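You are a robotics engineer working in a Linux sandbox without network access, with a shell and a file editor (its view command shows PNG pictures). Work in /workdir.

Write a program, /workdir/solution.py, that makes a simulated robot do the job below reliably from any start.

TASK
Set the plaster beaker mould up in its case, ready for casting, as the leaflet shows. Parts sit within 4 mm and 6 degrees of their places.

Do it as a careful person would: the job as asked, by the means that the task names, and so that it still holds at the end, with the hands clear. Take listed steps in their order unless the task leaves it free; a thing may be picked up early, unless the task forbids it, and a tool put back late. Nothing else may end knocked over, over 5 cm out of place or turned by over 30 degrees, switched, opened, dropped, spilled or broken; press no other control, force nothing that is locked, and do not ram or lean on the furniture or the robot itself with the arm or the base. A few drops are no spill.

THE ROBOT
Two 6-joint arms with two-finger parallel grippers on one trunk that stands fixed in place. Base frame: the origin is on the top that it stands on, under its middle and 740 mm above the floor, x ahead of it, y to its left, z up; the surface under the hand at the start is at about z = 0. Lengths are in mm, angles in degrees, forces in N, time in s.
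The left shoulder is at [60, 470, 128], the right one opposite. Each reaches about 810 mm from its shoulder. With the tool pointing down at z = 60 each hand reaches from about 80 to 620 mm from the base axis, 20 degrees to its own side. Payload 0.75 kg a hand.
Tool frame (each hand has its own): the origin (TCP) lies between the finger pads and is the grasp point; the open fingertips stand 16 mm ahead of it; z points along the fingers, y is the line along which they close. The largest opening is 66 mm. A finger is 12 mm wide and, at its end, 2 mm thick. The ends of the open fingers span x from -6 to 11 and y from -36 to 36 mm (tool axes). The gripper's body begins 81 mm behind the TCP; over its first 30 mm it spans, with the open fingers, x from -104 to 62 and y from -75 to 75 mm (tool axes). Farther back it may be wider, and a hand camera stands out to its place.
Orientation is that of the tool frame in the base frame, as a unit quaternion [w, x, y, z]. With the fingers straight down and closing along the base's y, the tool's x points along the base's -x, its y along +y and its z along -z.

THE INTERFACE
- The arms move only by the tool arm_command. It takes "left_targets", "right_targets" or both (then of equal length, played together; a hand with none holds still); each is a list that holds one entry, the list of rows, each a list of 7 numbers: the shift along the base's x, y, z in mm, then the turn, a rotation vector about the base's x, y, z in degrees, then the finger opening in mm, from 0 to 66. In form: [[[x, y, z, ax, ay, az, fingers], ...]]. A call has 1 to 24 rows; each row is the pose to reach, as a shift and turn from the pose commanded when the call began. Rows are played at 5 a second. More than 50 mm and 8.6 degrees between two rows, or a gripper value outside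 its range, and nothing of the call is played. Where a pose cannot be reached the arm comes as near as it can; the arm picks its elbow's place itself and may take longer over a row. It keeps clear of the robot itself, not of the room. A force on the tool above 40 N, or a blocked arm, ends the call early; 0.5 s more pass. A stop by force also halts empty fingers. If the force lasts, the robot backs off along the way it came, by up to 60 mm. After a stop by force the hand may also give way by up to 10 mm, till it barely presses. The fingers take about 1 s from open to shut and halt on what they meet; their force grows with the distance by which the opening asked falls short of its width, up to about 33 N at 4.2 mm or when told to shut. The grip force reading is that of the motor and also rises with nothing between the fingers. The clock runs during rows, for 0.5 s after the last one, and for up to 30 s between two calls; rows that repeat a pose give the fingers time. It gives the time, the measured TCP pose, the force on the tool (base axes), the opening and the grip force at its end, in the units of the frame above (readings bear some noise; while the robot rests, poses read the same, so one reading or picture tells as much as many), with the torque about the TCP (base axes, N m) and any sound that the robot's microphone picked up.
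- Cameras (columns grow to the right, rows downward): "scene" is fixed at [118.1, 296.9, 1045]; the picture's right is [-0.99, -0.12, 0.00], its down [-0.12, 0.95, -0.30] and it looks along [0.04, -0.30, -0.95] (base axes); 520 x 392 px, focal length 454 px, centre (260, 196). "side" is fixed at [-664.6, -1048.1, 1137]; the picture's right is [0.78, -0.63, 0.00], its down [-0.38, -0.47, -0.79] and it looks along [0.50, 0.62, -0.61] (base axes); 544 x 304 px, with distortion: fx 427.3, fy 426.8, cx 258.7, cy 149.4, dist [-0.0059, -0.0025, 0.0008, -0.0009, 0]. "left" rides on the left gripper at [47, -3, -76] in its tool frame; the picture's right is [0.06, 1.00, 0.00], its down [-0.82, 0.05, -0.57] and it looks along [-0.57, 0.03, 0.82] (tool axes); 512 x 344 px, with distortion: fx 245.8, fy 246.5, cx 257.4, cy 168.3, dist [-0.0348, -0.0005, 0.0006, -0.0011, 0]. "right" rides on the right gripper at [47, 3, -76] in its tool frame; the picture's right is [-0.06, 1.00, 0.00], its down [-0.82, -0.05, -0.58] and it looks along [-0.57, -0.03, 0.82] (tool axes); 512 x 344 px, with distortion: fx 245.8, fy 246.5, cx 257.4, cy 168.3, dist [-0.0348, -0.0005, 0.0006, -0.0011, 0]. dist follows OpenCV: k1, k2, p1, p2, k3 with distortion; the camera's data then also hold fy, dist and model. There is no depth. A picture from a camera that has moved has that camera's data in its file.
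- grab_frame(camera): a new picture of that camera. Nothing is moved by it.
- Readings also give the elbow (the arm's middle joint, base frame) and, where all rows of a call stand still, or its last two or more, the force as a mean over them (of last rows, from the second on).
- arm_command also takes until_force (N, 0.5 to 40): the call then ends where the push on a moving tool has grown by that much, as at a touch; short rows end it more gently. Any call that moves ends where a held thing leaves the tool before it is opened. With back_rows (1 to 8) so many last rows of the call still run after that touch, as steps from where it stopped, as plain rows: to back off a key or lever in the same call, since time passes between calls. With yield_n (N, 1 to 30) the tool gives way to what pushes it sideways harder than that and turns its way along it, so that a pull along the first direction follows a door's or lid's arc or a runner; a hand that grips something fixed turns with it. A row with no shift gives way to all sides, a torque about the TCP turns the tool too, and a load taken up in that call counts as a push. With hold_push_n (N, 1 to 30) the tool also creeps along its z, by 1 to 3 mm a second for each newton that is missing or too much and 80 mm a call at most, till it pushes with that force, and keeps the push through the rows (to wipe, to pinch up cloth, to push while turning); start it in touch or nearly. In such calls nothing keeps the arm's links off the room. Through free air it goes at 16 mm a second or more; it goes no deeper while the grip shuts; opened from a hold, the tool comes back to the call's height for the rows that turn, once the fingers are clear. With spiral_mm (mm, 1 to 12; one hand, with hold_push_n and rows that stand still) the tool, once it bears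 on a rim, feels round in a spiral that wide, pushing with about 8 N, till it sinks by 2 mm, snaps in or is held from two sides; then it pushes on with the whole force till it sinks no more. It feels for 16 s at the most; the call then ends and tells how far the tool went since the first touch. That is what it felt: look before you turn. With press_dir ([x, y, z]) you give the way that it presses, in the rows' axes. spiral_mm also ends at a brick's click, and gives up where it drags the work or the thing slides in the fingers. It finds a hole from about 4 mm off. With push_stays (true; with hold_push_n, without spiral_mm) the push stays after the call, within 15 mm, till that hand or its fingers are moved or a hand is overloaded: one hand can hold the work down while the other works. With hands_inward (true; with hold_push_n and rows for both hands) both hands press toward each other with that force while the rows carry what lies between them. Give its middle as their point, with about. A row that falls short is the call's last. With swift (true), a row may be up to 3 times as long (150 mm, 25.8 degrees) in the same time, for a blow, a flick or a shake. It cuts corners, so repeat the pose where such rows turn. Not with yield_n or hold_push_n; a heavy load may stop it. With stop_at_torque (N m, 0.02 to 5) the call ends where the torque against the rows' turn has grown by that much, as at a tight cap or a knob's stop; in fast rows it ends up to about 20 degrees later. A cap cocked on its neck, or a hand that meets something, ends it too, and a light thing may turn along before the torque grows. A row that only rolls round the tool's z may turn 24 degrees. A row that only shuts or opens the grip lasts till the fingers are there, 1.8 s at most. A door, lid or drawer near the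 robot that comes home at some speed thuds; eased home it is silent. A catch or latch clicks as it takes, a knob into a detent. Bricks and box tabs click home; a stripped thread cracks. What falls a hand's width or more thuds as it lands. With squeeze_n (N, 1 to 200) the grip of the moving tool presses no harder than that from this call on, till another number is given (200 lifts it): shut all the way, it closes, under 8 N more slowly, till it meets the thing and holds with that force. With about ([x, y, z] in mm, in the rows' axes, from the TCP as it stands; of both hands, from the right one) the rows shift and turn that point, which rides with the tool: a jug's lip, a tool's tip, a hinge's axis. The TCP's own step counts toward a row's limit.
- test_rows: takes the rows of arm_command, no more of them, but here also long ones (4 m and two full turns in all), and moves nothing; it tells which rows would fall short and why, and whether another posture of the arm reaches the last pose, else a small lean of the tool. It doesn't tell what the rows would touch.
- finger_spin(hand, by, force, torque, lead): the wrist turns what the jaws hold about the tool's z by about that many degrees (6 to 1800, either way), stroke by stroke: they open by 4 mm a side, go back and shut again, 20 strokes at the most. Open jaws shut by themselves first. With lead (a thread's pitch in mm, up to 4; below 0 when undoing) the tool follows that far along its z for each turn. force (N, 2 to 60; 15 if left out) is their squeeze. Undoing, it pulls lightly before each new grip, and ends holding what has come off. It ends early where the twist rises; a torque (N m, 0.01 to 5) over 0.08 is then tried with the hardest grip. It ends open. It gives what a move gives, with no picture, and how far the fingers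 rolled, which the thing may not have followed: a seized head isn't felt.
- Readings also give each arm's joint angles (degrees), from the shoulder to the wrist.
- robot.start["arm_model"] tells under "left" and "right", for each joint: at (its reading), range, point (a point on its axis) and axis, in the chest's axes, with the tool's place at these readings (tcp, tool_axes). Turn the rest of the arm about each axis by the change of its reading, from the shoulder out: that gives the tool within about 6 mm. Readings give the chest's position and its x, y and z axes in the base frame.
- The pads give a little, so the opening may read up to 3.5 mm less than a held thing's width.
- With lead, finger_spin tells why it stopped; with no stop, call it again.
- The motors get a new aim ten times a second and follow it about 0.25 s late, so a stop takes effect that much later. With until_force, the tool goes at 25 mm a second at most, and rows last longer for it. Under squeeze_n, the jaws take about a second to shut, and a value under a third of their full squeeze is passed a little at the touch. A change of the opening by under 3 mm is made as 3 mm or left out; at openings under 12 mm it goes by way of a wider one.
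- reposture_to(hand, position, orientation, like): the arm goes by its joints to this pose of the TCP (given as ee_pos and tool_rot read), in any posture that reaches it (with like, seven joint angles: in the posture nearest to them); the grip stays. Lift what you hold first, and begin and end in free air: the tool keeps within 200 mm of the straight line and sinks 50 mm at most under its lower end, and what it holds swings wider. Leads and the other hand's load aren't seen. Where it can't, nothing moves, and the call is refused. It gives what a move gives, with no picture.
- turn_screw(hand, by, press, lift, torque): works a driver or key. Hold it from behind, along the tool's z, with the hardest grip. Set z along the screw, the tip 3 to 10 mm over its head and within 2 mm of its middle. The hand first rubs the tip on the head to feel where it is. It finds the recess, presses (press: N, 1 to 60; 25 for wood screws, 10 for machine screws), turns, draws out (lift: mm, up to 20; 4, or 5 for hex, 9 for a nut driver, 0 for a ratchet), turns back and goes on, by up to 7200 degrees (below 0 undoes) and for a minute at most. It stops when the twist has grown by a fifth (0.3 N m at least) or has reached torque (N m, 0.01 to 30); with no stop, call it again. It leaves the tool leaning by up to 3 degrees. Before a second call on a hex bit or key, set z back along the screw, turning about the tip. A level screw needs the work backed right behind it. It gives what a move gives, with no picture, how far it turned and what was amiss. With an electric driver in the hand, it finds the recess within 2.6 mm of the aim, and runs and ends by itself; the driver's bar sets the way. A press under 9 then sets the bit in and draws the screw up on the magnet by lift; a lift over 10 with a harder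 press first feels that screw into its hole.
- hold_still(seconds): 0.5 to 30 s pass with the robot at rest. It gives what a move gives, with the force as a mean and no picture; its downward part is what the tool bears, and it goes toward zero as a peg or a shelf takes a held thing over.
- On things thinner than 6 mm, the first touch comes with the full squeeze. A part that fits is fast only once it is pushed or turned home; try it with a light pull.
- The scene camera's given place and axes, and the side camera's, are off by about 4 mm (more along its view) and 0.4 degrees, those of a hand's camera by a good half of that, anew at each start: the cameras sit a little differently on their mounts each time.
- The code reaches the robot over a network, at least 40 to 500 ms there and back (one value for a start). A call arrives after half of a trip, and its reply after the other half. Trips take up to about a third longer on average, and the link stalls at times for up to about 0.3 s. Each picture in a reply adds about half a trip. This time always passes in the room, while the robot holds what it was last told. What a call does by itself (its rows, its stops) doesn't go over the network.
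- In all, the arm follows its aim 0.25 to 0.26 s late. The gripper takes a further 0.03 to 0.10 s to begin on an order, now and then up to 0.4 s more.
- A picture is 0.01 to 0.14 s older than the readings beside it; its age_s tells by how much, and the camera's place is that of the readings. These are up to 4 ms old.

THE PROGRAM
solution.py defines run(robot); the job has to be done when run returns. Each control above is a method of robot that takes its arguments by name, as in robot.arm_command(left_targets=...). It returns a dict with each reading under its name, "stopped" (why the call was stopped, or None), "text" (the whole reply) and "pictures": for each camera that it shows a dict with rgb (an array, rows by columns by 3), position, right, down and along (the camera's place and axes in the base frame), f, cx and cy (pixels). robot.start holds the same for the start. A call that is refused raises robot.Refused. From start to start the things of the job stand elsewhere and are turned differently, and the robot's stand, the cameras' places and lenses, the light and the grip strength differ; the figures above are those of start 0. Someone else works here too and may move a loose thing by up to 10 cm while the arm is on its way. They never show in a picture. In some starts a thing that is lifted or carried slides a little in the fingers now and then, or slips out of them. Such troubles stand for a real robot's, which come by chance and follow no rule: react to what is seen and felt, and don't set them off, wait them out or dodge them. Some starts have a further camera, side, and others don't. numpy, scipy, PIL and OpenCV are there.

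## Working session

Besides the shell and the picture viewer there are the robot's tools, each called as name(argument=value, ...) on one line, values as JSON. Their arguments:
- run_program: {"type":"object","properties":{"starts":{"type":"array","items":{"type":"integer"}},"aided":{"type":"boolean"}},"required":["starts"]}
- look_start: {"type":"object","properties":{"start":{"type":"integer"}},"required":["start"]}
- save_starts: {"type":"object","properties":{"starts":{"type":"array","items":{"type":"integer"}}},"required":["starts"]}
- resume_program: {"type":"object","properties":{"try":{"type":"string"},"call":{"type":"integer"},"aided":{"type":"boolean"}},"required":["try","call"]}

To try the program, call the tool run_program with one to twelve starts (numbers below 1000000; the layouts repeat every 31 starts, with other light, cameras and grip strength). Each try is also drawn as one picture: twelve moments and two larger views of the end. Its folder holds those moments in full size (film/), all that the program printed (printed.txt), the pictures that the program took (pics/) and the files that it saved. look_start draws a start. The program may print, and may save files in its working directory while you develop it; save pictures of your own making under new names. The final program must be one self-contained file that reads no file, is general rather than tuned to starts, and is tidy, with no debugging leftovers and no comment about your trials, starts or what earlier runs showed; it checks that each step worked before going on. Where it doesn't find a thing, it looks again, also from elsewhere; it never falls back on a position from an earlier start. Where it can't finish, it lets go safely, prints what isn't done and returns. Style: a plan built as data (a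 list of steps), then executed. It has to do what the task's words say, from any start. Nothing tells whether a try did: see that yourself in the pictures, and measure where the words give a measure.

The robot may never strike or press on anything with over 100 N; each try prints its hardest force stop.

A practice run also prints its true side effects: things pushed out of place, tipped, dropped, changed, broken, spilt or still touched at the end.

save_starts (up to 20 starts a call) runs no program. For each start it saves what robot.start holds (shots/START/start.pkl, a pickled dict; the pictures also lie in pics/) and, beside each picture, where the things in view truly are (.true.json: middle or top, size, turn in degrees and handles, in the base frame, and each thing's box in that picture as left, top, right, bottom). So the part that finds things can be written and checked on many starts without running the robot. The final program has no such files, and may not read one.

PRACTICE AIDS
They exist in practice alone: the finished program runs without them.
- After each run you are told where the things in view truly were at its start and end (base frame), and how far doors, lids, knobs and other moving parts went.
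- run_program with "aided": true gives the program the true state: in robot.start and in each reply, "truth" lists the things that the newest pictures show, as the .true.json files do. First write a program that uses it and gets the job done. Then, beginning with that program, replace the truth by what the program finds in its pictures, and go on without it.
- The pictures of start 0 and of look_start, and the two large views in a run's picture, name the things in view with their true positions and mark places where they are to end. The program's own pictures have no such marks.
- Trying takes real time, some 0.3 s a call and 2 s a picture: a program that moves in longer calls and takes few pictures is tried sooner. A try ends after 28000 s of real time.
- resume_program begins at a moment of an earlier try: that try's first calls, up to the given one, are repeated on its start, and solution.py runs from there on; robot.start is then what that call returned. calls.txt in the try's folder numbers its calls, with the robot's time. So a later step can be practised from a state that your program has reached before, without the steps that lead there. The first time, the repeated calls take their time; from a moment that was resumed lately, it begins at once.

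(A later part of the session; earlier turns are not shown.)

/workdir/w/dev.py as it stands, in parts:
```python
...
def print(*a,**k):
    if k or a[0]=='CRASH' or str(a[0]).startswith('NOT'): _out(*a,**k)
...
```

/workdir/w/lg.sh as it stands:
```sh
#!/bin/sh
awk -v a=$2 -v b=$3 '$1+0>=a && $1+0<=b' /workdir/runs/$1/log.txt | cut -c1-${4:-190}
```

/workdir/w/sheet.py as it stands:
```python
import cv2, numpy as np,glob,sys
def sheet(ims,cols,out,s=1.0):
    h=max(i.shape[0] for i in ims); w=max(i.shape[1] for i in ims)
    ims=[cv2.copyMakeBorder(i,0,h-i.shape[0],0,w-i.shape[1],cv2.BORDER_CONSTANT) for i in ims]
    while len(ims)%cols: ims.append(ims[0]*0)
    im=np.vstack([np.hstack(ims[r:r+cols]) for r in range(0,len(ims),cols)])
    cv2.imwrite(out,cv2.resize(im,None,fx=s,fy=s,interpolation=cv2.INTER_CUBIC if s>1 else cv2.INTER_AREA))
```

```bash
cd /workdir && cat src/d_motion.py; cat src/f_job.py
```

```text
# ---------------------------------------------------------------- moving an arm

WIDEST = 66


class Arm:
    """Brings an arm's joints to rest at wanted readings.

    Friction leaves each joint behind its command, by an amount that depends on the way it
    last turned. The commands lead by that lag, and the lag is learnt from every free move.
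    """

    def __init__(self, robot, world, side):
        self.robot, self.world, self.side, self.hand = robot, world, side, world.hands[side]
        self.learnt = np.zeros((2, 6))
        self.command, self.opening = self.hand.joints, WIDEST
        self.load = None

    def lags(self, joints):
        """Reading less command, for joints that rise (first row) and for joints that fall."""
        frames = joint_frames(self.side, joints)
        elbow, wrist = ((inverse(frames[0]) @ frames[k])[0, 3] for k in (2, 3))
        sag = (0.75 * elbow + 1.25 * wrist) / 102 - 6
        return self.learnt + [[-0.12, 0.12 + 0.08 * sag, -0.12, -0.07, -0.16, -0.12],
                              [0.11, 2.15 + 0.25 * sag, 0.85, 0.12, 0.25, 0.18]]

    def anchor(self):
        """Gives the arm a known command, the one that holds it where it is."""
        self.command = np.clip(self.hand.joints - self.lags(self.hand.joints).mean(0), JOINTS_LOW, JOINTS_HIGH)
        tool = tool_at(self.side, self.command)
        x, y, z, w = Rotation.from_matrix(tool[:3, :3]).as_quat().tolist()
        self.world.read(self.robot.reposture_to(hand=self.side, position=tool[:3, 3].tolist(),
                                                orientation=[w, x, y, z]))

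    def _step(self, start, end):
        start, end = tool_at(self.side, start), tool_at(self.side, end)
        return np.r_[end[:3, 3] - start[:3, 3], to_twist(end @ inverse(start))[3:]]

    def play(self, commands, **options):
        """Plays joint commands, one a row, with more rows where a step would be too long."""
        rows = [self.command]
        for command in commands:
            step = self._step(rows[-1], command)
            count = 1 + int(max(np.linalg.norm(step[:3]) / 42, np.linalg.norm(step[3:]) / 7.4))
            rows += list(np.linspace(rows[-1], command, count + 1)[1:])
        for first in range(1, len(rows), 24):
            batch = rows[first:first + 24]
            targets = [[*self._step(self.command, row).tolist(), float(self.opening)] for row in batch]
            reply = self.robot.arm_command(**{f'{self.side}_targets': [targets]}, **options)
            self.world.read(reply)
            self.command = batch[-1]
            if reply['stopped'] or 'out of reach' in reply['text']:
                self.anchor()
                raise Setback(reply['stopped'] or f'the {self.side} arm fell short')

    def follow(self, path, learn=True):
        """Goes through a list of joint readings, and then rests every joint in the middle of its friction."""
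        commands, at, command = [], self.hand.joints, self.command
        way = travelled = np.zeros(6)
        for joints in path:
            heading = np.where(abs(joints - at) > 0.015, np.sign(joints - at), 0)
            rising, falling = self.lags(joints)
            lag = np.where(heading > 0, rising, falling)
            if not commands:
                command = np.where(heading, 0.25 * command + 0.75 * (at - lag), command)
                commands.append(command)
            command = np.where(heading, joints - lag, command)
            travelled = np.where(heading * way < 0, 0, travelled) + abs(heading * (joints - at))
            way, at = np.where(heading, heading, way), np.where(heading, joints, at)
            commands.append(command)
        self.play(commands + [command, command, np.where(way, at - self.lags(at).mean(0), command)])
        if learn:
            missed = np.clip(self.hand.joints - at, -1, 1) * (travelled > 0.4)
            self.learnt += missed * np.where([way > 0, way < 0], 0.5, 0.25)

    def swing(self, stops):
        """Goes by its joints from stop to stop, slowing at each."""
        path, at = [], self.hand.joints
        for stop in stops:
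            length = max(np.linalg.norm(self._step(at, stop)[:3]) / 22, abs(stop - at).max() / 4.2)
            path += [at + (stop - at) * share for share in eased(length)]
            at = stop
        self.follow(path)

    def _checked(self, path):
        if not all(within_limits(joints, 0.5) for joints in path):
            raise Setback(f'the {self.side} arm cannot reach that far')
        return path

    def slide(self, tools, pace=12, learn=True):
        """Takes the tool in straight lines through some true poses, by about this many mm a row."""
        path, at = [], self.hand.place
        for tool in tools:
            twist = to_twist(inverse(at) @ tool)
            length = max(np.linalg.norm(twist[:3]) / pace, np.linalg.norm(twist[3:]) / 3)
            path += [self.hand.joints_for(at @ from_twist(twist * share)) for share in eased(length)]
            at = tool
        self.follow(self._checked(path), learn)

    def sweep(self, tools):
        """Takes the tool through true poses, one a row."""
        self.follow(self._checked([self.hand.joints_for(tool) for tool in tools]), learn=False)

    def lift(self, height):
        """Raises the tool by this much, or as far as the arm reaches."""
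        for rise in np.arange(height, 0, -8):
            if within_limits(self.hand.joints_for(shift(z=rise) @ self.hand.place), 3):
                return self.slide([shift(z=rise) @ self.hand.place])

    def miss(self, tool, point, joints=None):
        """The shift of a point given in the tool's frame, and the turn, that are lacking to a pose."""
        at = self.hand.place if joints is None else self.hand.frames(joints)[-1]
        return np.r_[carry(tool, point) - carry(at, point), to_twist(tool @ inverse(at))[3:]]

    def _trimmed(self, joints, tool, point):
        """The posture with a point of the tool brought over its place, by the joints that have little friction."""
        fine, frames = np.eye(6)[:, [0, 3, 4, 5]], self.hand.frames(joints)
        weights = np.diag(1 / np.array([0.15, 0.15, 5, 0.7, 0.7, 0.2]))
        gain = adjoint(shift(*-carry(frames[-1], point))) @ joint_twists(frames) @ fine
        return joints + fine @ np.linalg.lstsq(weights @ gain, weights @ self.miss(tool, point, joints), rcond=None)[0]

    def trim(self, tool, point, near):
        """Brings a point of the tool this near to the upright through its place at a pose."""
        for _ in range(3):
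            miss = self.miss(tool, point)
            if np.hypot(*miss[:2]) < near and abs(miss[5]) < near:
                break
            self.follow([self._trimmed(self.hand.joints, tool, point)], learn=False)

    def steer(self, tools, point):
        """Leads a point of the tool through poses, one a row, that differ mainly in their height."""
        levels = [self.hand.joints_for(shift(z=self.miss(tool, point)[2]) @ self.hand.place) for tool in tools]
        path = [self._trimmed(joints, tool, point) for joints, tool in zip(levels, tools)]
        self.follow(self._checked(path), learn=False)

    def set_fingers(self, opening, **options):
        self.opening = min(opening, WIDEST)
        self.play([self.command] * 7, **options)


def eased(length):
    """Shares of a way that start and end slowly, a few more than its length in rows."""
    if length < 1e-3:
        return []
    return (1 - np.cos(np.linspace(0, np.pi, 2 + int(length + min(length, 2))))[1:]) / 2


# ---------------------------------------------------------------- the job

@dataclass(frozen=True, eq=False)
class Step:
    what: str
    kind: Kind
    seat: np.ndarray     # in the frame of the case, whose y points away from the robot


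COLLAR_LEVEL = FLOOR + SIDE_HEIGHT
PLAN = [
    Step('the foot piece into the recess', FOOT, standing(0, 0, 0, FLOOR - PEG_HEIGHT)),
    Step('the near side piece into the case', SIDE, standing(0, 0, 0, FLOOR)),
    Step('the right side piece into the case', SIDE, standing(0, 0, 90, FLOOR)),
    Step('the far side piece into the case', SIDE, standing(0, 0, 180, FLOOR)),
    Step('the left side piece into the case', SIDE, standing(0, 0, 270, FLOOR)),
    Step('the near collar half onto the keys', COLLAR, standing(0, 0, 0, COLLAR_LEVEL)),
    Step('the far collar half onto the keys', COLLAR, standing(0, 0, 180, COLLAR_LEVEL)),
    Step('the band onto the shoulders', BAND, standing(0, 0, 0, FLOOR + SHOULDER_HEIGHT)),
    Step('the filling cup into the collar', CUP, standing(0, 0, 0, COLLAR_LEVEL + COLLAR_HEIGHT - SPIGOT_HEIGHT)),
]
SETBACKS_A_STEP = 8
VIGOURS = (1, 1.3, 1.7, 1, 2.2, 0.6, 1.5)
SEARCH_POINTS = [(10, -240), (10, 240), (130, 0), (400, 0), *itertools.product((200, 430), (-400, -200, 200, 400))]


def astray(part, seat):
    """How far, in mm and in degrees, a part in the case is from a seat."""
    middle = (part.kind.shape.low + part.kind.shape.high) / 2
    error, period = inverse(seat) @ part.pose, part.kind.period or 1e-3
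    twisted = (yaw_of(error) + period / 2) % period - period / 2
    return np.linalg.norm(carry(error, middle) - middle), np.hypot(lean_of(error), twisted)


class Job:
    def __init__(self, robot):
        self.robot, self.world = robot, World(robot.start)
        self.arms = [Arm(robot, self.world, side) for side in SHOULDERS]
        self.planner = Planner(self.world, self.arms)
        self.seated, self.watcher = {}, None
        self.started = self.calibrated = False

    # ---- seeing

    def snap(self, name):
        return self.world.take_in(name, self.robot.grab_frame(camera=name)['pictures'][name])

    def views(self, arm):
        """New views from an arm's camera and from a watching one."""
        return {looker.side: self.snap(looker.side) for looker in (arm, self.watcher) if looker}

    def inspect(self, name, barred=()):
        """Takes a picture, drops from the world what is no longer there, and looks for what is missing."""
        world, view = self.world, self.snap(name)
        matches = world.track(view, name)
        if name == 'scene' and matches[world.case].bad:
            world.loosen(world.case, ON_TABLE * (30, 30, 1, 1, 1, 8))
            matches = world.track(view, name, world.case)
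        for thing, match in matches.items():
            if match.bad and (name == 'scene' or match.samples > 80) and not thing.parent and thing is not world.case:
                world.forget(thing)
        if world.missing:
            world.find_missing(view, name, barred)
            world.track(view, name)

    def survey(self):
        """Finds everything: from above, and with the hands' cameras what is hidden there or in doubt."""
        world = self.world
        self.inspect('scene', barred=world.lost_at)
        for x, y in world.lost_at + sorted(SEARCH_POINTS, key=world.share_in_sight) if world.missing else ():
            arm = self.arms[0 if y > 0 else 1]
            if self.reach(arm, [joints for _, joints in self.planner.viewpoints(arm, (x, y, 30), 200)]):
                self.inspect(arm.side)
                self.travel(arm, PARKED[arm.side])
            if not world.missing:
                break
        if world.missing:
            self.inspect('scene')
        if world.missing:
            raise Setback('not found: ' + ', '.join(thing.kind.name for thing in world.missing))

    def look_closely(self, part):
        """Finds a fallen part anew with a hand's camera, which shows how it lies."""
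        middle = part.middle
        arm = self.arms[0 if middle[1] > 0 else 1]
        for joints in self.planner.round_about(arm, middle, 190):
            if self.reach(arm, [joints]):
                if part.pose is not None:
                    self.world.forget(part)
                self.inspect(arm.side)
                if part.pose is not None:
                    return self.withdraw()
        raise Setback(f'the fallen {part.kind.name} is not seen well')

    def calibrate(self):
        """Each hand looks at the case from several sides, which shows the errors of its arm."""
        for arm in self.arms:
            postures = self.planner.round_about(arm, carry(self.world.case.place, (0, 0, RIM)), 170)
            for joints in sorted(postures, key=lambda posture: posture[5]):
                if self.reach(arm, [joints]):
                    self.inspect(arm.side)
            self.travel(arm, PARKED[arm.side])
        self.calibrated = True

    def check_free(self, arm, part):
        """Looks whether a part that no hand holds is where it is thought to be."""
        freedom = np.ones(6) if part.parent else ON_TABLE
        if not self.world.refit(self.views(arm), part, [freedom, 4 * freedom]).good:
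            self.world.forget(part)
            raise Setback(f'the {part.kind.name} is not where it was')

    @staticmethod
    def gripping(arm):
        width = HANDLING[arm.load.kind].width
        return 0.55 * width < arm.hand.opening < width + 7

    def check_held(self, arm, strict=True):
        """Looks how the load sits in the fingers now."""
        world, part = self.world, arm.load
        if not self.gripping(arm):
            raise Setback(f'the {part.kind.name} is not in the fingers')
        spreads, pivot = np.outer((1, 3, 7), IN_FINGERS), arm.hand.place @ FINGER_TIP
        if world.refit(self.views(arm), part, spreads, pivot).sharp < 0.33 and strict:
            raise Setback(f'the {part.kind.name} sits oddly in the fingers')

    # ---- moving

    def reach(self, arm, postures):
        """Takes an arm to the first of some postures to which it has a clear way; tells whether there is one."""
        for joints in postures[:6]:
            stops = self.planner.route(arm, joints)
            if stops:
                arm.swing(stops)
                return True
        return False

    def travel(self, arm, joints):
        if not self.reach(arm, [joints]):
            raise Setback(f'the {arm.side} arm has no clear way')

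    def watch(self, transfer):
        """Posts the idle hand where its camera sees the seat, if it can get to such a place."""
        idle = next(arm for arm in self.arms if arm is not transfer.arm)
        if self.reach(idle, self.planner.watchpoints(idle, transfer)):
            self.watcher = idle

    def pick(self, transfer):
        arm, part, grip = transfer.arm, transfer.part, transfer.grip
        handling, tip = HANDLING[part.kind], FINGER_TIP[:3, 3]
        arm.opening = min(handling.width + 20, WIDEST)
        self.travel(arm, arm.hand.joints_for(above(part.kind, part.place, grip, 30)))
        self.check_free(arm, part)
        arm.slide([above(part.kind, part.place, grip, 8)])
        self.check_free(arm, part)
        arm.trim(above(part.kind, part.place, grip, 8), tip, 1.5)
        for _ in range(3):
            arm.slide([part.place @ grip], pace=8, learn=False)
            short = -arm.miss(part.place @ grip, tip)[2]
            if not 2 < abs(short) < 7:
                break
        if short > 4:
            raise Setback(f'the fingers do not get round the {part.kind.name}')
        arm.trim(part.place @ grip, tip, 0.8)
        arm.set_fingers(0, squeeze_n=handling.squeeze)
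        lift = handling.way_in.approach[-1][2] + 10 if part.parent else 25
        self.world.put(part, arm.hand, part.place)
        self.world.loosen(part, (0.4, 0.4, 0.1, 1.3, 0.5, 1), part.place @ shift(*part.kind.base.mean(0)))
        arm.load = part
        arm.lift(lift)
        self.check_held(arm)

    def scoop_up(self, part, scoop):
        arm = scoop.arm
        arm.opening = WIDEST
        self.travel(arm, arm.hand.joints_for(scoop.stops[0]))
        self.check_free(arm, part)
        scoop = replace(scoop, source=part.place)
        _, before, under, around = scoop.stops
        for tool in (before, before, under):
            arm.slide([shift(z=-4) @ tool], pace=8, learn=False)
        steep = max(scoop.steepness - 3, 48)
        arm.sweep([scoop.tool(share * (steep - 8), 6 + 4 * share) for share in eased(16)])
        arm.set_fingers(42)
        arm.slide([scoop.tool(steep, 10, 26, 42), around], pace=4, learn=False)
        arm.set_fingers(0, squeeze_n=HANDLING[SIDE].squeeze)
        self.world.put(part, arm.hand, arm.hand.place @ scoop.held)
        self.world.loosen(part, 3 * IN_FINGERS, arm.hand.place)
        arm.load = part
        arm.lift(30)
        self.check_held(arm, strict=False)

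    def stand_up(self, part):
        """Stands a lying side piece on the table; first shoves it to where a hand can get under it."""
        for _ in range(4):
            scoop = self.planner.scoop(part, part.place)
            if scoop:
                self.scoop_up(part, scoop)
                return self.place(self.planner.way_down(scoop.arm))
            shove = self.planner.shove(part)
            if not shove:
                break
            shove.arm.opening = WIDEST
            self.travel(shove.arm, shove.arm.hand.joints_for(shove.tools[0]))
            shove.arm.slide(shove.tools[1:2], learn=False)
            shove.arm.sweep(shove.tools[1:])
            self.world.put(part, None, shove.move @ part.place)
            self.withdraw()
            self.look_closely(part)
        raise Setback('no hand can get under the fallen side piece')

    def lower(self, transfer, stops, vigour, bias):
        """Takes the load down through some stops, and looks where it has got to."""
        shifts = swaying(transfer.offsets.mean(0), np.multiply(stops, (vigour, vigour, 1, vigour)) + (*bias, 0, 0))
        transfer.arm.steer([transfer.tool(offset) for offset in shifts], transfer.lead)
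        self.check_held(transfer.arm, strict=bool(transfer.bed))

    def sink(self, transfer, vigour, bias):
        """Lowers the load into its seat; tells whether it got there, or stopped or tipped on something."""
        *stages, last = transfer.way_in.stages
        for stops in stages:
            self.lower(transfer, stops, vigour, bias)
            if transfer.offsets[:, 2].max() > stops[-1][2] + 5.5 or lean_of(transfer.part.place) > 3:
                return False
        self.lower(transfer, last, vigour, bias)
        if 1.6 < transfer.offsets[:, 2].mean() < 6 and lean_of(transfer.part.place) < 3:
            self.lower(transfer, [(0, 0, -5, 1.2)], vigour, bias)
        return transfer.offsets[:, 2].mean() < 2.4

    def place(self, transfer):
        """Sets the load down. Where it catches and tips, the next try keeps toward its low side."""
        arm, part, approach = transfer.arm, transfer.part, transfer.way_in.approach
        self.travel(arm, arm.hand.joints_for(transfer.tool(approach[0])))
        if transfer.bed and self.gripping(arm):
            self.watch(transfer)
        self.check_held(arm, strict=bool(transfer.bed))
        bias = np.zeros(2)
        for vigour in VIGOURS:
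            arm.slide([transfer.tool(offset) for offset in approach[1:]])
            self.check_held(arm, strict=bool(transfer.bed))
            miss = arm.miss(transfer.tool(approach[-1]), transfer.lead)
            if np.hypot(*miss[:2]) < 4 and miss[2] < 6 and np.linalg.norm(miss[3:]) < 2:
                arm.trim(transfer.tool(approach[-1]), transfer.lead, 0.8 if transfer.bed else 3)
                if self.sink(transfer, vigour, bias) or not transfer.bed:
                    return self.release(transfer)
                bias = 0.5 * bias + np.clip(20 * (inverse(transfer.goal()) @ part.place)[:2, 2], -1, 1)
            arm.lift(approach[-2][2] + 4 - transfer.offsets[:, 2].min())
        raise Setback(f'the {part.kind.name} does not go into its place')

    def release(self, transfer):
        arm, part, world = transfer.arm, transfer.part, self.world
        arm.set_fingers(arm.hand.opening + 12)
        arm.load = None
        world.put(part, transfer.bed, transfer.goal())
        for thing in world.known:
            if transfer.bed and transfer.bed in (thing, thing.parent):
                world.loosen(thing, (0.6, 0.6, 0.05, 0.05, 0.05, 0.3))
        arm.lift(part.place[2, 3] + part.kind.shape.high[2] + 30 - (arm.hand.place @ FINGER_TIP)[2, 3])
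        self.check_free(arm, part)

    def withdraw(self):
        """Leaves both hands empty and parked, whatever they were at."""
        self.watcher = None
        for arm in sorted(self.arms, key=lambda arm: bool(arm.load)):
            if arm.load and not self.gripping(arm):
                arm.set_fingers(max(arm.hand.opening, HANDLING[arm.load.kind].width) + 12)
                self.world.forget(arm.load)
                arm.load = None
            if abs(arm.hand.joints - PARKED[arm.side]).max() > 5:
                arm.lift(min(190 - arm.hand.place[2, 3], 64))
                if arm.load:
                    self.place(self.planner.way_down(arm))
                self.travel(arm, PARKED[arm.side])

    def let_go(self):
        """Lowers whatever is still held onto what lies under it, and opens the hand."""
        for arm in self.arms:
            if arm.load:
                arm.slide([shift(z=-self.planner.room_below(arm)) @ arm.hand.place], learn=False)
                arm.set_fingers(arm.hand.opening + 12)
                self.world.put(arm.load, None, arm.load.place)
                arm.load = None
            arm.lift(80)

    def start(self):
        """Learns how the hands' cameras sit, and takes the arms out of the view from above."""
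        for arm in self.arms:
            self.world.fit_fingers(self.world.take_in(arm.side, self.robot.start['pictures'][arm.side]), arm.side)
            arm.anchor()
            arm.swing(raised(arm.side, arm.hand.joints, 350, 420)[1:] + [PARKED[arm.side]])
        self.started = True

    def candidates(self, step):
        """The parts to choose from for a step: one that is astray in the case comes first, and a fallen one last."""
        parts = [thing for thing in self.world.known if thing.kind is step.kind and thing not in self.seated.values()]
        return [part for part in parts if part.parent] or [part for part in parts if not part.rest.tipped] or parts

    def attempt(self, step):
        """Brings a part to the step's seat, by way of the table if one arm cannot do it alone."""
        if not self.started:
            self.start()
        if not self.calibrated:
            self.withdraw()
            self.survey()
            self.calibrate()
        for _ in range(4):
            self.withdraw()
            self.survey()
            parts = self.candidates(step)
            if parts[0].rest.tipped:
                self.look_closely(parts[0])
            if parts[0].rest.tipped and step.kind is SIDE:
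                self.stand_up(parts[0])
                continue
            transfer = self.planner.transfer(parts, step.seat)
            self.pick(transfer)
            self.place(transfer)
            if transfer.bed:
                distance, angle = astray(transfer.part, step.seat)
                if distance < 3.2 and angle < 4:
                    self.seated[step] = transfer.part
                    return
        raise Setback(f'the {step.kind.name} does not stay in its place')

    def persist(self, action):
        """Tries an action again after each setback; tells whether it came to its end."""
        for _ in range(SETBACKS_A_STEP):
            try:
                action()
                return True
            except (Setback, self.robot.Refused) as trouble:
                print(f'Setback: {trouble}')
        return False


def run(robot):
    job = Job(robot)
    for step in PLAN:
        if step not in job.seated and not job.persist(lambda: job.attempt(step)):
            break
    if not job.persist(job.withdraw):
        job.persist(job.let_go)
    for step in PLAN:
        print('Done:' if step in job.seated else 'NOT done:', step.what)
```

```bash
cd /workdir && cat src/e_planning.py
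```

```text
# ---------------------------------------------------------------- choosing grips and ways

@dataclass(frozen=True, eq=False)
class WayIn:
    """A part's way to a seat, in shifts from that seat."""
    approach: list       # from where it hovers to where it is about to enter
    stages: list         # each a list of stops (x, y, z, sway on the way there); it is looked at after each stage


@dataclass(frozen=True, eq=False)
class Handling:
    """How a kind of part is held and set in."""
    grips: list          # x, y and z of the fingertips on the part, and the turn of the hand
    width: float         # of the part between the fingers
    squeeze: float
    way_in: WayIn
    hollow: bool = False  # one finger lies in a hollow


def round_grips(height):
    return [(0, 0, height, yaw) for yaw in range(0, 360, 30)]


HOME = (0, 0, -2, 0)
HANDLING = {
    FOOT: Handling(round_grips(11), 49, 200, WayIn([(0, 0, 60), (0, 0, 14)], [[(0, 0, 10, 0), (0, 0, -2, 1.3)]])),
    # A side piece keeps inward to pass the case's rim, and then outward to pass the foot piece.
    SIDE: Handling([(0, -41, 55, yaw) for yaw in (0, 180)], 22.5, 200,
                   WayIn([(0, -20, 62), (0, -2, 53), (0, 0, 42)],
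                         [[(0, 2.5, 38, 0), (0, 2.5, 22.5, 2.4)], [(0, -2, 17, 0), (0, -2, 7, 0.8), HOME]]),
                   hollow=True),
    COLLAR: Handling([(0, -34, 7, yaw) for yaw in (0, 180)], 27.3, 200,
                     WayIn([(0, -12, 42), (0, -1, 26), (0, -0.2, 12)], [[(0, 0, 7, 0), (0, 0, -2, 0.8)]]), hollow=True),
    BAND: Handling([(x, 0, 13, yaw) for x in (-70, 70) for yaw in (0, 180)], 13, 200,
                   WayIn([(0, 0, 70), (0, 0, 50)], [[(0, 0, 32, 1.8)], [(0, 0, 23, 0), (0, 0, 11, 1.2), HOME]])),
    CUP: Handling(round_grips(28), 54, 12, WayIn([(0, 0, 42), (0, 0, 19)], [[(0, 0, 6, 1.3), HOME]])),
}
ONTO_TABLE = WayIn([(0, 0, 45), (0, 0, 12)], [[HOME]])
TILTS = (0, 8, -8, 16, -16, 24, -24, 32, -32)
WIDE_TILTS = (30, -30, 42, -42, 54, -54)
STEEPNESSES = (38, 45, 55)
SHOVES = [(length, length * curve) for length in (40, 70, 110) for curve in (0, 0.25, -0.25, 0.5, -0.5)]
WATCHING = [(-40, 170), (-28, 180), (-55, 190), (-35, 230), (-52, 250), (-20, 260), (-45, 320)]   # tilt, distance
OWN_BASE = Obstacles([(shape, np.eye(4)) for shape in ARM_BASE])
PARKED = {side: joints_for(side, shift(250, y, 300) @ DOWN) for side, y in (('left', 500), ('right', -500))}


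@dataclass(frozen=True, eq=False)
class Transfer:
    """One arm's taking of a part to a seat, which is given in the frame of its bed or of the base."""
    arm: Arm
    part: Thing
    grip: np.ndarray     # the tool's pose in the part's frame
    bed: Thing
    seat: np.ndarray
    way_in: WayIn

    def goal(self, offset=(0, 0, 0)):
        return (self.bed.place @ self.seat if self.bed else self.seat) @ shift(*offset)

    def tool(self, offset=(0, 0, 0)):
        """Where the tool must be to hold the part, as it now sits in the fingers, at a shift from its seat."""
        return self.goal(offset) @ inverse(self.part.pose)

    @property
    def lead(self):
        """The middle of the held part's bottom, in the tool's frame."""
        return carry(self.part.pose, self.part.kind.base.mean(0) * (1, 1, 0))

    @property
    def offsets(self):
        """The shifts from the seat of some points round the part's bottom."""
        return carry(inverse(self.goal()) @ self.part.place, self.part.kind.base) - self.part.kind.base


def swaying(start, stops):
    """Shifts, a row apart, that lead through stops. Toward a stop with a sway they go slowly, and circle."""
    shifts = []
    for *stop, sway in stops:
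        count = 2 + int(abs(stop[2] - start[2]) / (0.55 if sway else 3))
        radii = sway * np.minimum(np.minimum(np.arange(count) + 1, np.arange(count)[::-1]) / 3, 1)
        shifts += list(np.linspace(start, stop, count + 1)[1:] + ring(arc(radii[:, None], 45, 45 * count, count), 0))
        start = stop
    return shifts


def grips_for(kind, tilts):
    """The tool's poses on a kind of part.

    The tool tilts about a point between its tips and the part's top, so that the fingers stay in the middle.
    """
    grips = []
    for tilt, (x, y, z, yaw) in itertools.product(tilts, HANDLING[kind].grips):
        aside = -0.5 * (kind.top[0, 2] - z) * np.tan(tilt * RADIAN) * HANDLING[kind].hollow
        grips.append(standing(x, y, yaw, z) @ DOWN @ shift(-aside) @ turn('y', tilt) @ inverse(FINGER_TIP))
    return grips


def above(kind, pose, grip, height):
    """The tool at a grip on a part, raised till the fingertips are this high over the part."""
    return shift(z=carry(pose, kind.shape.corners)[:, 2].max() + height - (pose @ grip @ FINGER_TIP)[2, 3]) @ pose @ grip


@dataclass(frozen=True, eq=False)
class Scoop:
    """A way of taking up a lying side piece, which is too wide for the fingers.

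    The slanted, open hand slides one fingertip under the top end, raises that end till
    the piece is as steep as the fingers, and then goes on round its wall.
    """
    arm: Arm
    source: np.ndarray   # the pose of the lying piece
    steepness: float
    tilt: float
    yaw: float

    @property
    def on_its_back(self):
        return self.source[2, 1] > 0

    def raised(self, angle):
        """The pose of the piece when it is tipped up on its bottom edge."""
        hinge = shift(y=-51.7 if self.on_its_back else -18.1)
        return self.source @ hinge @ turn('x', -angle if self.on_its_back else angle) @ inverse(hinge)

    def tool(self, angle=0.0, ahead=0.0, depth=0.0, opening=WIDEST):
        """The tool's pose with the piece tipped up on the lower finger, moved ahead and deeper along the piece."""
        end, lip = self.raised(self.steepness), (0, -47.5 if self.on_its_back else -32.3, SIDE_HEIGHT)
        tool = pose_from(end[:3, :3], (0, 0, 0)) @ shift(y=opening / 2 * (1 if self.on_its_back else -1))
        tool = tool @ turn('z', self.yaw) @ DOWN @ turn('y', self.tilt) @ inverse(FINGER_TIP)
        sunk = carry(self.source, lip)[2] + min(carry(pose, shape.corners)[:, 2].min()
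                                                for shape, pose in gripper_solids(tool, opening)[:2])
        forward = -unit(self.source[:3, 2] * (1, 1, 0))
        return shift(*carry(self.raised(angle), lip) + ahead * forward - (sunk / end[2, 2] + depth) * end[:3, 2]) @ tool

    @property
    def held(self):
        """About the pose of the piece in the tool's frame, once it is gripped."""
        return inverse(self.tool(self.steepness, 0, 22, 17)) @ self.raised(self.steepness)

    @property
    def stops(self):
        """Over the table before the piece, on the table, under the piece, and round its wall."""
        return [shift(z=50) @ self.tool(ahead=-18), self.tool(ahead=-18), self.tool(ahead=6),
                self.tool(self.steepness - 5, 10, 26, 42)]


@dataclass(frozen=True, eq=False)
class Shove:
    """A push of a lying piece along an arc, with both fingers of the open hand at one of its edges."""
    arm: Arm
    tools: list
    move: np.ndarray     # of the piece, in the base frame


def along_arc(frame, length, bend):
    """The moves, a row apart, that take a frame ahead along its x while turning it."""
    count = int(length / 7)
    step = turn('z', bend / count / 2) @ shift(length / count) @ turn('z', bend / count / 2)
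    return [frame @ np.linalg.matrix_power(step, k) @ inverse(frame) for k in range(count + 1)]


def like_turns(kind):
    return [turn('z', yaw) for yaw in range(0, 360, kind.period or 30)]


def strain(hand, tools):
    """A cost that grows as the joints near their limits, or the hand its arm's base; infinite beyond them."""
    cost = 0.0
    for tool in tools:
        joints = hand.joints_for(tool)
        room = np.minimum(joints - JOINTS_LOW, JOINTS_HIGH - joints)
        if room.min() < 4:
            return np.inf
        local, gap = shift(*-SHOULDERS[hand.side]) @ tool, np.inf
        if np.hypot(*carry(local, (0, 0, -100))[:2]) < 260:
            gap = OWN_BASE.gap(gripper_solids(local, 50))
        cost = max(cost, 4 * (ramp(-room / (10, 10, 25, 10, 10, 12), -1, 0) ** 2).sum() + 0.6 * max(32 - gap, 0))
    return cost if cost < 16 else np.inf


def gaze(point, yaw, tilt, distance):
    """A pose of the tool from which its camera has a point in the free half of its picture."""
    return shift(*point) @ turn('z', yaw) @ DOWN @ turn('y', tilt) @ shift(40, 0, -distance)


def raised(side, joints, height, radius):
    """Two postures that draw the wrist straight up toward a height over the shoulder, and then in to a radius."""
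    frames = joint_frames(side, joints)
    wrist = frames[3][:3, 3] - SHOULDERS[side]
    out, height = np.hypot(*wrist[:2]), max(height, wrist[2])
    straight = np.clip(np.sqrt(max(590 ** 2 - out ** 2, 0)), wrist[2], height)
    radius = min(radius, out, np.sqrt(max(590, np.linalg.norm(wrist)) ** 2 - height ** 2))
    tools = [shift(*np.r_[wrist[:2] * r / out, z] - wrist) @ frames[-1] for r, z in ((out, straight), (radius, height))]
    return [np.clip(joints_for(side, tool), JOINTS_LOW + 2, JOINTS_HIGH - 2) for tool in tools]


class Planner:
    def __init__(self, world, arms):
        self.world, self.arms = world, arms
        self.tried = []

    def obstacles(self, arm, without=(), table=False):
        things = [thing for thing in self.world.known if thing not in without and thing.parent is not arm.hand]
        others = [solid for other in self.arms if other is not arm for solid in other.hand.solids()]
        own_base = SHOULDERS[arm.side]
        fixtures = [solid for solid in FIXTURES if not np.array_equal(solid[1][:3, 3], own_base)]
        return Obstacles([(thing.kind.shape, thing.place) for thing in things] + others + fixtures + [TABLE] * table)

    @staticmethod
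    def body(arm, joints, opening=None):
        """The hand with its forearm and its load."""
        solids = arm.hand.solids(joints, opening)[:-len(UPPER_ARM)]
        if arm.load:
            solids.append((arm.load.kind.shape, arm.hand.frames(joints)[-1] @ arm.load.pose))
        return solids

    def route(self, arm, goal):
        """Stops in joint space that lead to a posture, clear of everything; None if there are none."""
        obstacles, start = self.obstacles(arm, table=True), arm.hand.joints
        ends = [(arm.hand.frames(joints)[-1][:3, 3], obstacles.gap(self.body(arm, joints))) for joints in (start, goal)]

        def spare(joints):
            at = arm.hand.frames(joints)[-1][:3, 3]
            needed = min([30] + [gap - 3 + 0.2 * np.linalg.norm(at - end) for end, gap in ends])
            return obstacles.gap(self.body(arm, joints)) - needed

        best = (-12, None)
        for radius, height in itertools.product((600, 380), (0, 200, 250, 300, 350, 400)):
            up, down = (raised(arm.side, joints, height, radius) for joints in (start, goal))
            stops = [start, *up, *down[::-1], goal]
            worst = np.inf
            for joints in (joints for a, b in zip(stops, stops[1:])
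                           for joints in np.linspace(a, b, 2 + int(abs(b - a).max() / 3))):
                worst = min(worst, spare(joints))
                if worst <= best[0]:
                    break
            else:
                best = (worst, stops[1:])
            if best[0] >= 0:
                break
        return best[1]

    def viewpoints(self, arm, point, distance):
        """Postures from which a hand sees a point, the easiest first, each with the turn of the hand."""
        obstacles, found = self.obstacles(arm, table=True), []
        for tilt, yaw in itertools.product((0, -15, 15, -30, 30), range(0, 360, 30)):
            tool = gaze(point, yaw, tilt, distance)
            cost = strain(arm.hand, [tool]) + (tilt / 20) ** 2
            if cost < np.inf and tool[2, 3] > 145:
                joints = arm.hand.joints_for(tool)
                if obstacles.gap(self.body(arm, joints)) > 40:
                    found.append((cost, yaw, joints))
        return [(yaw, joints) for _, yaw, joints in sorted(found, key=lambda option: option[0])]

    def round_about(self, arm, point, distance):
        """Up to four postures from which a hand sees a point from different sides."""
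        chosen = {}
        for yaw, joints in self.viewpoints(arm, point, distance):
            if all(abs((yaw - other + 180) % 360 - 180) >= 60 for other in chosen):
                chosen[yaw] = joints
        return list(chosen.values())[:4]

    def watchpoints(self, watcher, transfer):
        """Postures from which the idle hand sees the part enter its seat, out of the other's way; the best first."""
        arm, part, approach = transfer.arm, transfer.part, transfer.way_in.approach
        tools = [transfer.tool(offset) for offset in [(0, 0, 0), (0, 0, 100), approach[0], approach[-1]]]
        busy = [arm.hand.solids(arm.hand.joints_for(tool)) for tool in tools]
        others = [(thing.kind.shape, thing.place) for thing in self.world.known if thing is not part]
        worker, room = Obstacles(sum(busy, [])), self.obstacles(watcher, table=True)
        probes = carry(transfer.goal(approach[-1]), along_outline(part.kind.base, 30)[0])
        found = []
        for (tilt, distance), yaw in itertools.product(WATCHING, range(0, 360, 15)):
            tool = gaze(probes.mean(0) + (0, 0, 12), yaw, tilt, distance)
            cost = strain(watcher.hand, [tool])
            if cost < 2:
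                joints = watcher.hand.joints_for(tool)
                body = self.body(watcher, joints)
                if room.gap(body) > 30 and worker.gap(body) > 45:
                    eye = inverse(tool @ self.world.cameras[watcher.side].pose)
                    blockers = Blockers([(shape, eye @ pose) for shape, pose in others + busy[-1]])
                    found.append((blockers.hide(carry(eye, probes)).mean() + 0.1 * cost + distance / 250, joints))
        return [joints for _, joints in sorted(found, key=lambda option: option[0])]

    def _crowding(self, transfer, source):
        """A cost for how near the hand comes to other things where it takes the part and leaves it."""
        arm, part, grip = transfer.arm, transfer.part, transfer.grip
        mould = [thing for thing in self.world.known if self.world.case in (thing, thing.parent)]
        opening = min(HANDLING[part.kind].width + 20, WIDEST)
        gaps = []
        for bed, tool in ((part.parent, source @ grip), (part.parent, above(part.kind, source, grip, 30)),
                          (transfer.bed, transfer.goal() @ grip)):
            body = self.body(arm, arm.hand.joints_for(tool), opening)
            gaps.append(self.obstacles(arm, [part] + mould * bool(bed)).gap(body))
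        neighbours = [(SIDE.shape, thing.place) for thing in mould if thing.kind is SIDE and thing is not part]
        if transfer.bed and part.kind is SIDE and neighbours and Obstacles(neighbours).gap(body) < -1:
            return np.inf
        return np.inf if min(gaps) < 2.5 else 12 * max(1 - min(gaps) / 22, 0) ** 2

    def _staleness(self, arm, part, grip):
        """A cost for taking a part in a way that has been tried before."""
        return sum(0.7 + 2 * np.allclose(old.grip, grip) for old in self.tried if (old.arm, old.part) == (arm, part))

    def _cheapest(self, sources, bed, seat, way_in, arms):
        """The best transfer to a seat of one of some parts, each given with its pose, and its cost."""
        options = []
        for arm, (part, source) in itertools.product(arms, sources):
            kind = part.kind
            for grip in grips_for(kind, TILTS if lean_of(source) < 45 else WIDE_TILTS):
                slant = 180 - min(lean_of(grip), lean_of(source @ grip))
                cost = (slant / (12 if HANDLING[kind].hollow else 16)) ** 2 + self._staleness(arm, part, grip)
                cost += strain(arm.hand, [source @ grip, above(kind, source, grip, 30)]) if slant < 56 else np.inf
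                for like in like_turns(kind) if cost < np.inf else ():
                    transfer = Transfer(arm, part, grip, bed, seat @ like, way_in)
                    hover, goal = transfer.goal(way_in.approach[0]), transfer.goal()
                    tools = [hover @ grip, goal @ grip, above(kind, goal, grip, 30)]
                    options.append((cost + strain(arm.hand, tools), transfer, source))
        best = np.inf, None
        for cost, transfer, source in sorted(options, key=lambda option: option[0]):
            if cost >= best[0]:
                break
            best = min(best, (cost + self._crowding(transfer, source), transfer), key=lambda option: option[0])
        return best

    def free_spots(self, part):
        """Poses on the table, well clear of everything, those in the middle of both arms' reach first."""
        others = [(thing.kind.shape, thing.place) for thing in self.world.known if thing is not part]
        obstacles, middle = Obstacles(others + FIXTURES), part.kind.base.mean(0) * (1, 1, 0)
        cells = sorted(itertools.product(range(80, 440, 30), range(-330, 331, 30)),
                       key=lambda cell: np.hypot(cell[0] - 60, abs(cell[1]) + 470))
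        for (x, y), yaw in itertools.product(cells, range(0, part.kind.period or 1, 45)):
            pose = standing(x, y, yaw) @ shift(*-middle)
            if obstacles.gap([(part.kind.shape, pose)]) > 28:
                yield pose

    def way_down(self, arm):
        """A transfer of an arm's load to a free spot on the table."""
        part, grip, obstacles = arm.load, inverse(arm.load.pose), self.obstacles(arm)
        for spot in self.free_spots(part):
            for like in like_turns(part.kind)[::2]:
                tools = [spot @ like @ shift(z=height) @ grip for height in (0, 60)]
                if strain(arm.hand, tools) < 3 and obstacles.gap(self.body(arm, arm.hand.joints_for(tools[0]))) > 15:
                    return Transfer(arm, part, grip, None, spot @ like, ONTO_TABLE)
        raise Setback(f'there is no room to set the {part.kind.name} down')

    def room_below(self, arm):
        """How far an arm can go straight down before it or its load touches something."""
        obstacles = self.obstacles(arm, table=True)
        for depth in itertools.count(0, 2):
            joints = arm.hand.joints_for(shift(z=-depth - 2) @ arm.hand.place)
            if not within_limits(joints, 1) or obstacles.gap(self.body(arm, joints)) < -2:
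                return depth

    def scoop(self, part, source, room=4):
        """The best way of scooping up a side piece that lies at this pose; None if there is none."""
        options = []
        for arm, steepness, tilt, yaw in itertools.product(self.arms, STEEPNESSES, TILTS, (0, 180)):
            scoop = Scoop(arm, source, steepness, tilt, yaw)
            options.append((strain(arm.hand, scoop.stops) + (tilt / 16) ** 2 + abs(steepness - 45) / 8, scoop))
        for cost, scoop in sorted(options, key=lambda option: option[0]):
            if cost == np.inf:
                return None
            arm, obstacles = scoop.arm, self.obstacles(scoop.arm, [part])
            bodies = [self.body(arm, arm.hand.joints_for(tool), WIDEST) for tool in scoop.stops]
            if all(obstacles.gap(body) > room and Obstacles([TABLE]).gap(body[2:]) > 8 for body in bodies):
                return scoop

    def _pushing(self, part, frame, moves):
        """A shove that makes these moves of a part, from behind a frame on the table under it; None if there is none."""
        piece = Obstacles([(part.kind.shape, part.place)])
        for tilt, yaw, arm in itertools.product((0, 15, -15, 30, -30), (0, 180), self.arms):
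            tool = frame @ standing(-90, 0, yaw, 8) @ DOWN @ turn('y', tilt) @ inverse(FINGER_TIP)
            for _ in range(3):
                tool = shift(*frame[:3, 0] * piece.gap(gripper_solids(tool, WIDEST)[:2])) @ tool
            start, obstacles = shift(*-9 * frame[:3, 0]) @ tool, self.obstacles(arm, [part])
            tools = [shift(z=55) @ start, start] + [move @ tool for move in moves] + [moves[-1] @ start]
            if strain(arm.hand, tools) < 5 and all(
                    obstacles.gap(self.body(arm, arm.hand.joints_for(tool), WIDEST)) > 4 for tool in tools):
                return Shove(arm, tools, moves[-1])

    def shove(self, part):
        """A shove after which a lying side piece can be scooped up, or else one that takes it into the open."""
        obstacles = Obstacles([(thing.kind.shape, thing.place) for thing in self.world.known if thing is not part]
                              + FIXTURES)
        best = -np.inf, None
        for (length, bend), heading in itertools.product(SHOVES, range(0, 360, 90)):
            frame = standing(*part.middle[:2], yaw_of(part.place) + heading)
            moves = along_arc(frame, length, bend)
            gaps = [obstacles.gap([(part.kind.shape, move @ part.place)]) for move in moves]
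            x, y, _ = carry(moves[-1], part.middle)
            inland = min(x - 30, 560 - x, 520 - abs(y))
            shove = inland > 0 and min(gaps) > min(gaps[0], 8) - 4 and self._pushing(part, frame, moves)
            if shove and self.scoop(part, moves[-1] @ part.place, 12):
                return shove
            if shove and min(gaps[-1], inland) > best[0]:
                best = min(gaps[-1], inland), shove
        return best[1]

    def transfer(self, parts, seat):
        """The next transfer toward a seat in the case: straight there, or to where the other arm takes over."""
        case, way_in = self.world.case, HANDLING[parts[0].kind].way_in
        sources = [(part, part.place) for part in parts]
        cost, transfer = self._cheapest(sources, case, seat, way_in, self.arms)
        for spot in itertools.islice(self.free_spots(parts[0]), 60):
            if cost < 7:
                break
            onward = 4 + self._cheapest([(parts[0], spot)], case, seat, way_in, self.arms)[0]
            if onward < cost:
                first, relay = self._cheapest(sources, None, spot, ONTO_TABLE, self.arms)
                if first + onward < cost:
                    cost, transfer = first + onward, relay
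        if transfer is None:
            raise Setback(f'no arm can take a {parts[0].kind.name} to its place')
        self.tried.append(transfer)
        return transfer
```

```bash
cd /workdir && ls runs | tail -12; ls runs/023_start40 | grep -v '^ov' | head -40; w/lg.sh 023_start40 215 250 200
```

```text
019_start22
020_start22
021_start22
022_start21
023_start21
023_start22
023_start26
023_start3
023_start40
023_start41
023_start42
023_start43
calls.txt
film
film.png
log.txt
looks.pkl
pics
printed.txt
rec.pkl
snap005.pkl
snap028.pkl
snap062.pkl
snap101.pkl
snap140.pkl
snap182.pkl
snap222.pkl
snap238.pkl
snap291.pkl
snap344.pkl
solution.py
215  575   slide miss [-1.6  0.1 -1.4  0.3  0.0 -0.2] F [-0.3  1.4 -2.0] w 34.3
216  575   pic81 left 0.3s ca1:96/100/98 si7:157/85/93 | chg [ 0.5  0.7 -0.2 -0.6  0.2  0.3] err [ 0.6 -0.7 -0.9  0.2]
217  575   pic82 right 0.2s ca1:52/100/77 si7:98/77/72 | chg [ 0.2 -0.0  0.4  0.1 -0.2 -0.0] err [ 0.6 -0.7 -0.5  0.2]
217  575  RELEASED off [ 0.6  0.5  0.1 -0.6 -0.1  0.2] lean 0.6
217  575 STEP the near collar half onto the keys
218  579   slide miss [-0.3  0.2 -0.7  0.3  0.1 -0.1] F [-1.5  3.4 -4.2] w 34.3
223  596   pic83 scene 0.1s ca1:131/84/100
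223  596  transfer 0.2s right collar half 10 at [ 255.6 -184.7   12.0] tilt 8 to case
226  604   pic84 right 0.1s ca1:55/85/44 co10:185/99/100 | chg [ 0.4  0.2  0.0 -0.0  0.0 -0.1] err [-0.4 -0.0  0.5  0.5]
227  607   slide miss [ 0.4 -1.0 -1.3 -0.2  0.0  0.2] F [-1.3 -0.3 -0.7] w 46.9
228  607   pic85 right 0.1s ca1:48/76/22 co10:174/99/100 | chg [ 0.0 -0.0  0.0 -0.0  0.0  0.1] err [-0.4 -0.1  0.5  0.5]
228  607   trim  miss [ 0.5 -0.8 -0.9 -0.1  0.1  0.2]
229  610   slide miss [ 0.3 -0.7  0.2 -0.2 -0.1  0.0] F [-1.4 -2.2 -2.9] w 46.9
229  610   trim  miss [ 0.3 -0.7  0.2 -0.2 -0.1  0.0]
230  612   fingers 0 -> 27.5 30.9
231  615   slide miss [-0.0 -0.0  1.0  0.1 -0.0 -0.2] F [ 0.9  0.8 -2.9] w 27.5
232  615   pic86 right 0.2s ca1:48/71/15 co10:130/99/98 | chg [ 0.1 -0.8  0.0  1.0  0.3 -1.3] err [ 0.5  0.4  0.7 -0.5]
233  619 REPLY arm_command stopped in row 7 (right hand): the held thing left the tool; the commanded pose is now the measured one []
234  620 SETBACK stopped in row 7 (right hand): the held thing left the tool; the commanded pose is now the measured one
234  620 STEP the near collar half onto the keys
235  622   fingers 39.3 -> 38.9 0.1
236  625   slide miss [ 0.8 -0.0 -1.0 -0.3  0.0 -0.2] F [-1.7 -1.7 -2.9] w 38.9
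239  632   pic87 scene 0.1s ca1:131/81/100
239  632   find 1.6s missing ['collar half'] leaflet [498.7 -80.6 -96.4] []
239  632   pic88 scene 0.1s ca1:131/80/100
241  640   pic89 right 0.1s ca1:54/53/86
241  640   find 0.6s missing ['collar half'] leaflet [498.7 -80.6 -96.4] [([505.0, -77.0], -100.0)]
241  640   pic90 right 0.1s ca1:54/52/86
245  655   pic91 right 0.1s ca1:87/99/85
245  655   find 0.6s missing ['collar half'] leaflet [498.7 -80.6 -96.4] [([505.0, -77.0], -100.0)]
245  655   pic92 right 0.1s ca1:87/99/85
249  670   pic93 right 0.0s 
249  670   find 0.5s missing ['collar half'] leaflet [498.7 -80.6 -96.4] [([505.0, -77.0], -100.0)]
249  670   pic94 right 0.0s 
```

View /workdir/start0/pics/000_scene.png

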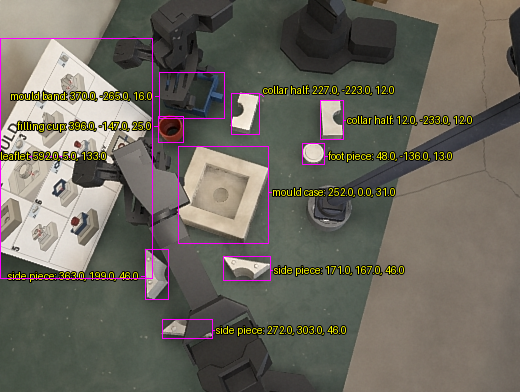

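```bash
cd /workdir && cat w/ovs.py; python w/ovs.py 023_start40 86 87 89 91; python - <<'E'
import pickle
s,rec=pickle.load(open('runs/023_start40/rec.pkl','rb'))
for k in (238,240):
    t=rec[k][2].get('truth')
    print(rec[k][0], [x for x in (t if isinstance(t,list) else t.get('things',t)) if 'collar' in x.get('name','') or 'case' in x.get('name','')])
E
```

```text
import sys; exec(open('/workdir/w/sheet.py').read())
d=glob.glob('/workdir/runs/'+sys.argv[1]+'*')[0]; ims=[cv2.imread(f'{d}/ov{int(n):03d}.jpg') for n in sys.argv[2:]]
c=1 if len(ims)==1 else 2 if len(ims)<=4 else 3
sheet(ims,c,'/workdir/w/a.png',{1:1,2:.75,3:.52}[c])
grab_frame [{'name': 'collar half', 'centre': [244.0, -131.0, 24.0], 'size': [95.0, 47.0, 24.0], 'yaw': 176.0, 'tilt': 90, 'foot_top_z': [0.0, 47.0]}, {'name': 'collar half', 'centre': [43.0, -298.0, 12.0], 'size': [95.0, 47.0, 24.0], 'yaw': -32.0, 'tilt': 0, 'foot_top_z': [0.0, 24.0]}]
grab_frame [{'name': 'collar half', 'centre': [244.0, -131.0, 24.0], 'size': [95.0, 47.0, 24.0], 'yaw': 176.0, 'tilt': 90, 'foot_top_z': [0.0, 47.0]}, {'name': 'collar half', 'centre': [43.0, -298.0, 12.0], 'size': [95.0, 47.0, 24.0], 'yaw': -32.0, 'tilt': 0, 'foot_top_z': [0.0, 24.0]}, {'name': 'mould case', 'centre': [182.0, -14.0, 31.0], 'size': [176.0, 176.0, 62.0], 'yaw': -102.0, 'tilt': 0, 'foot_top_z': [0.0, 62.0]}]
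```

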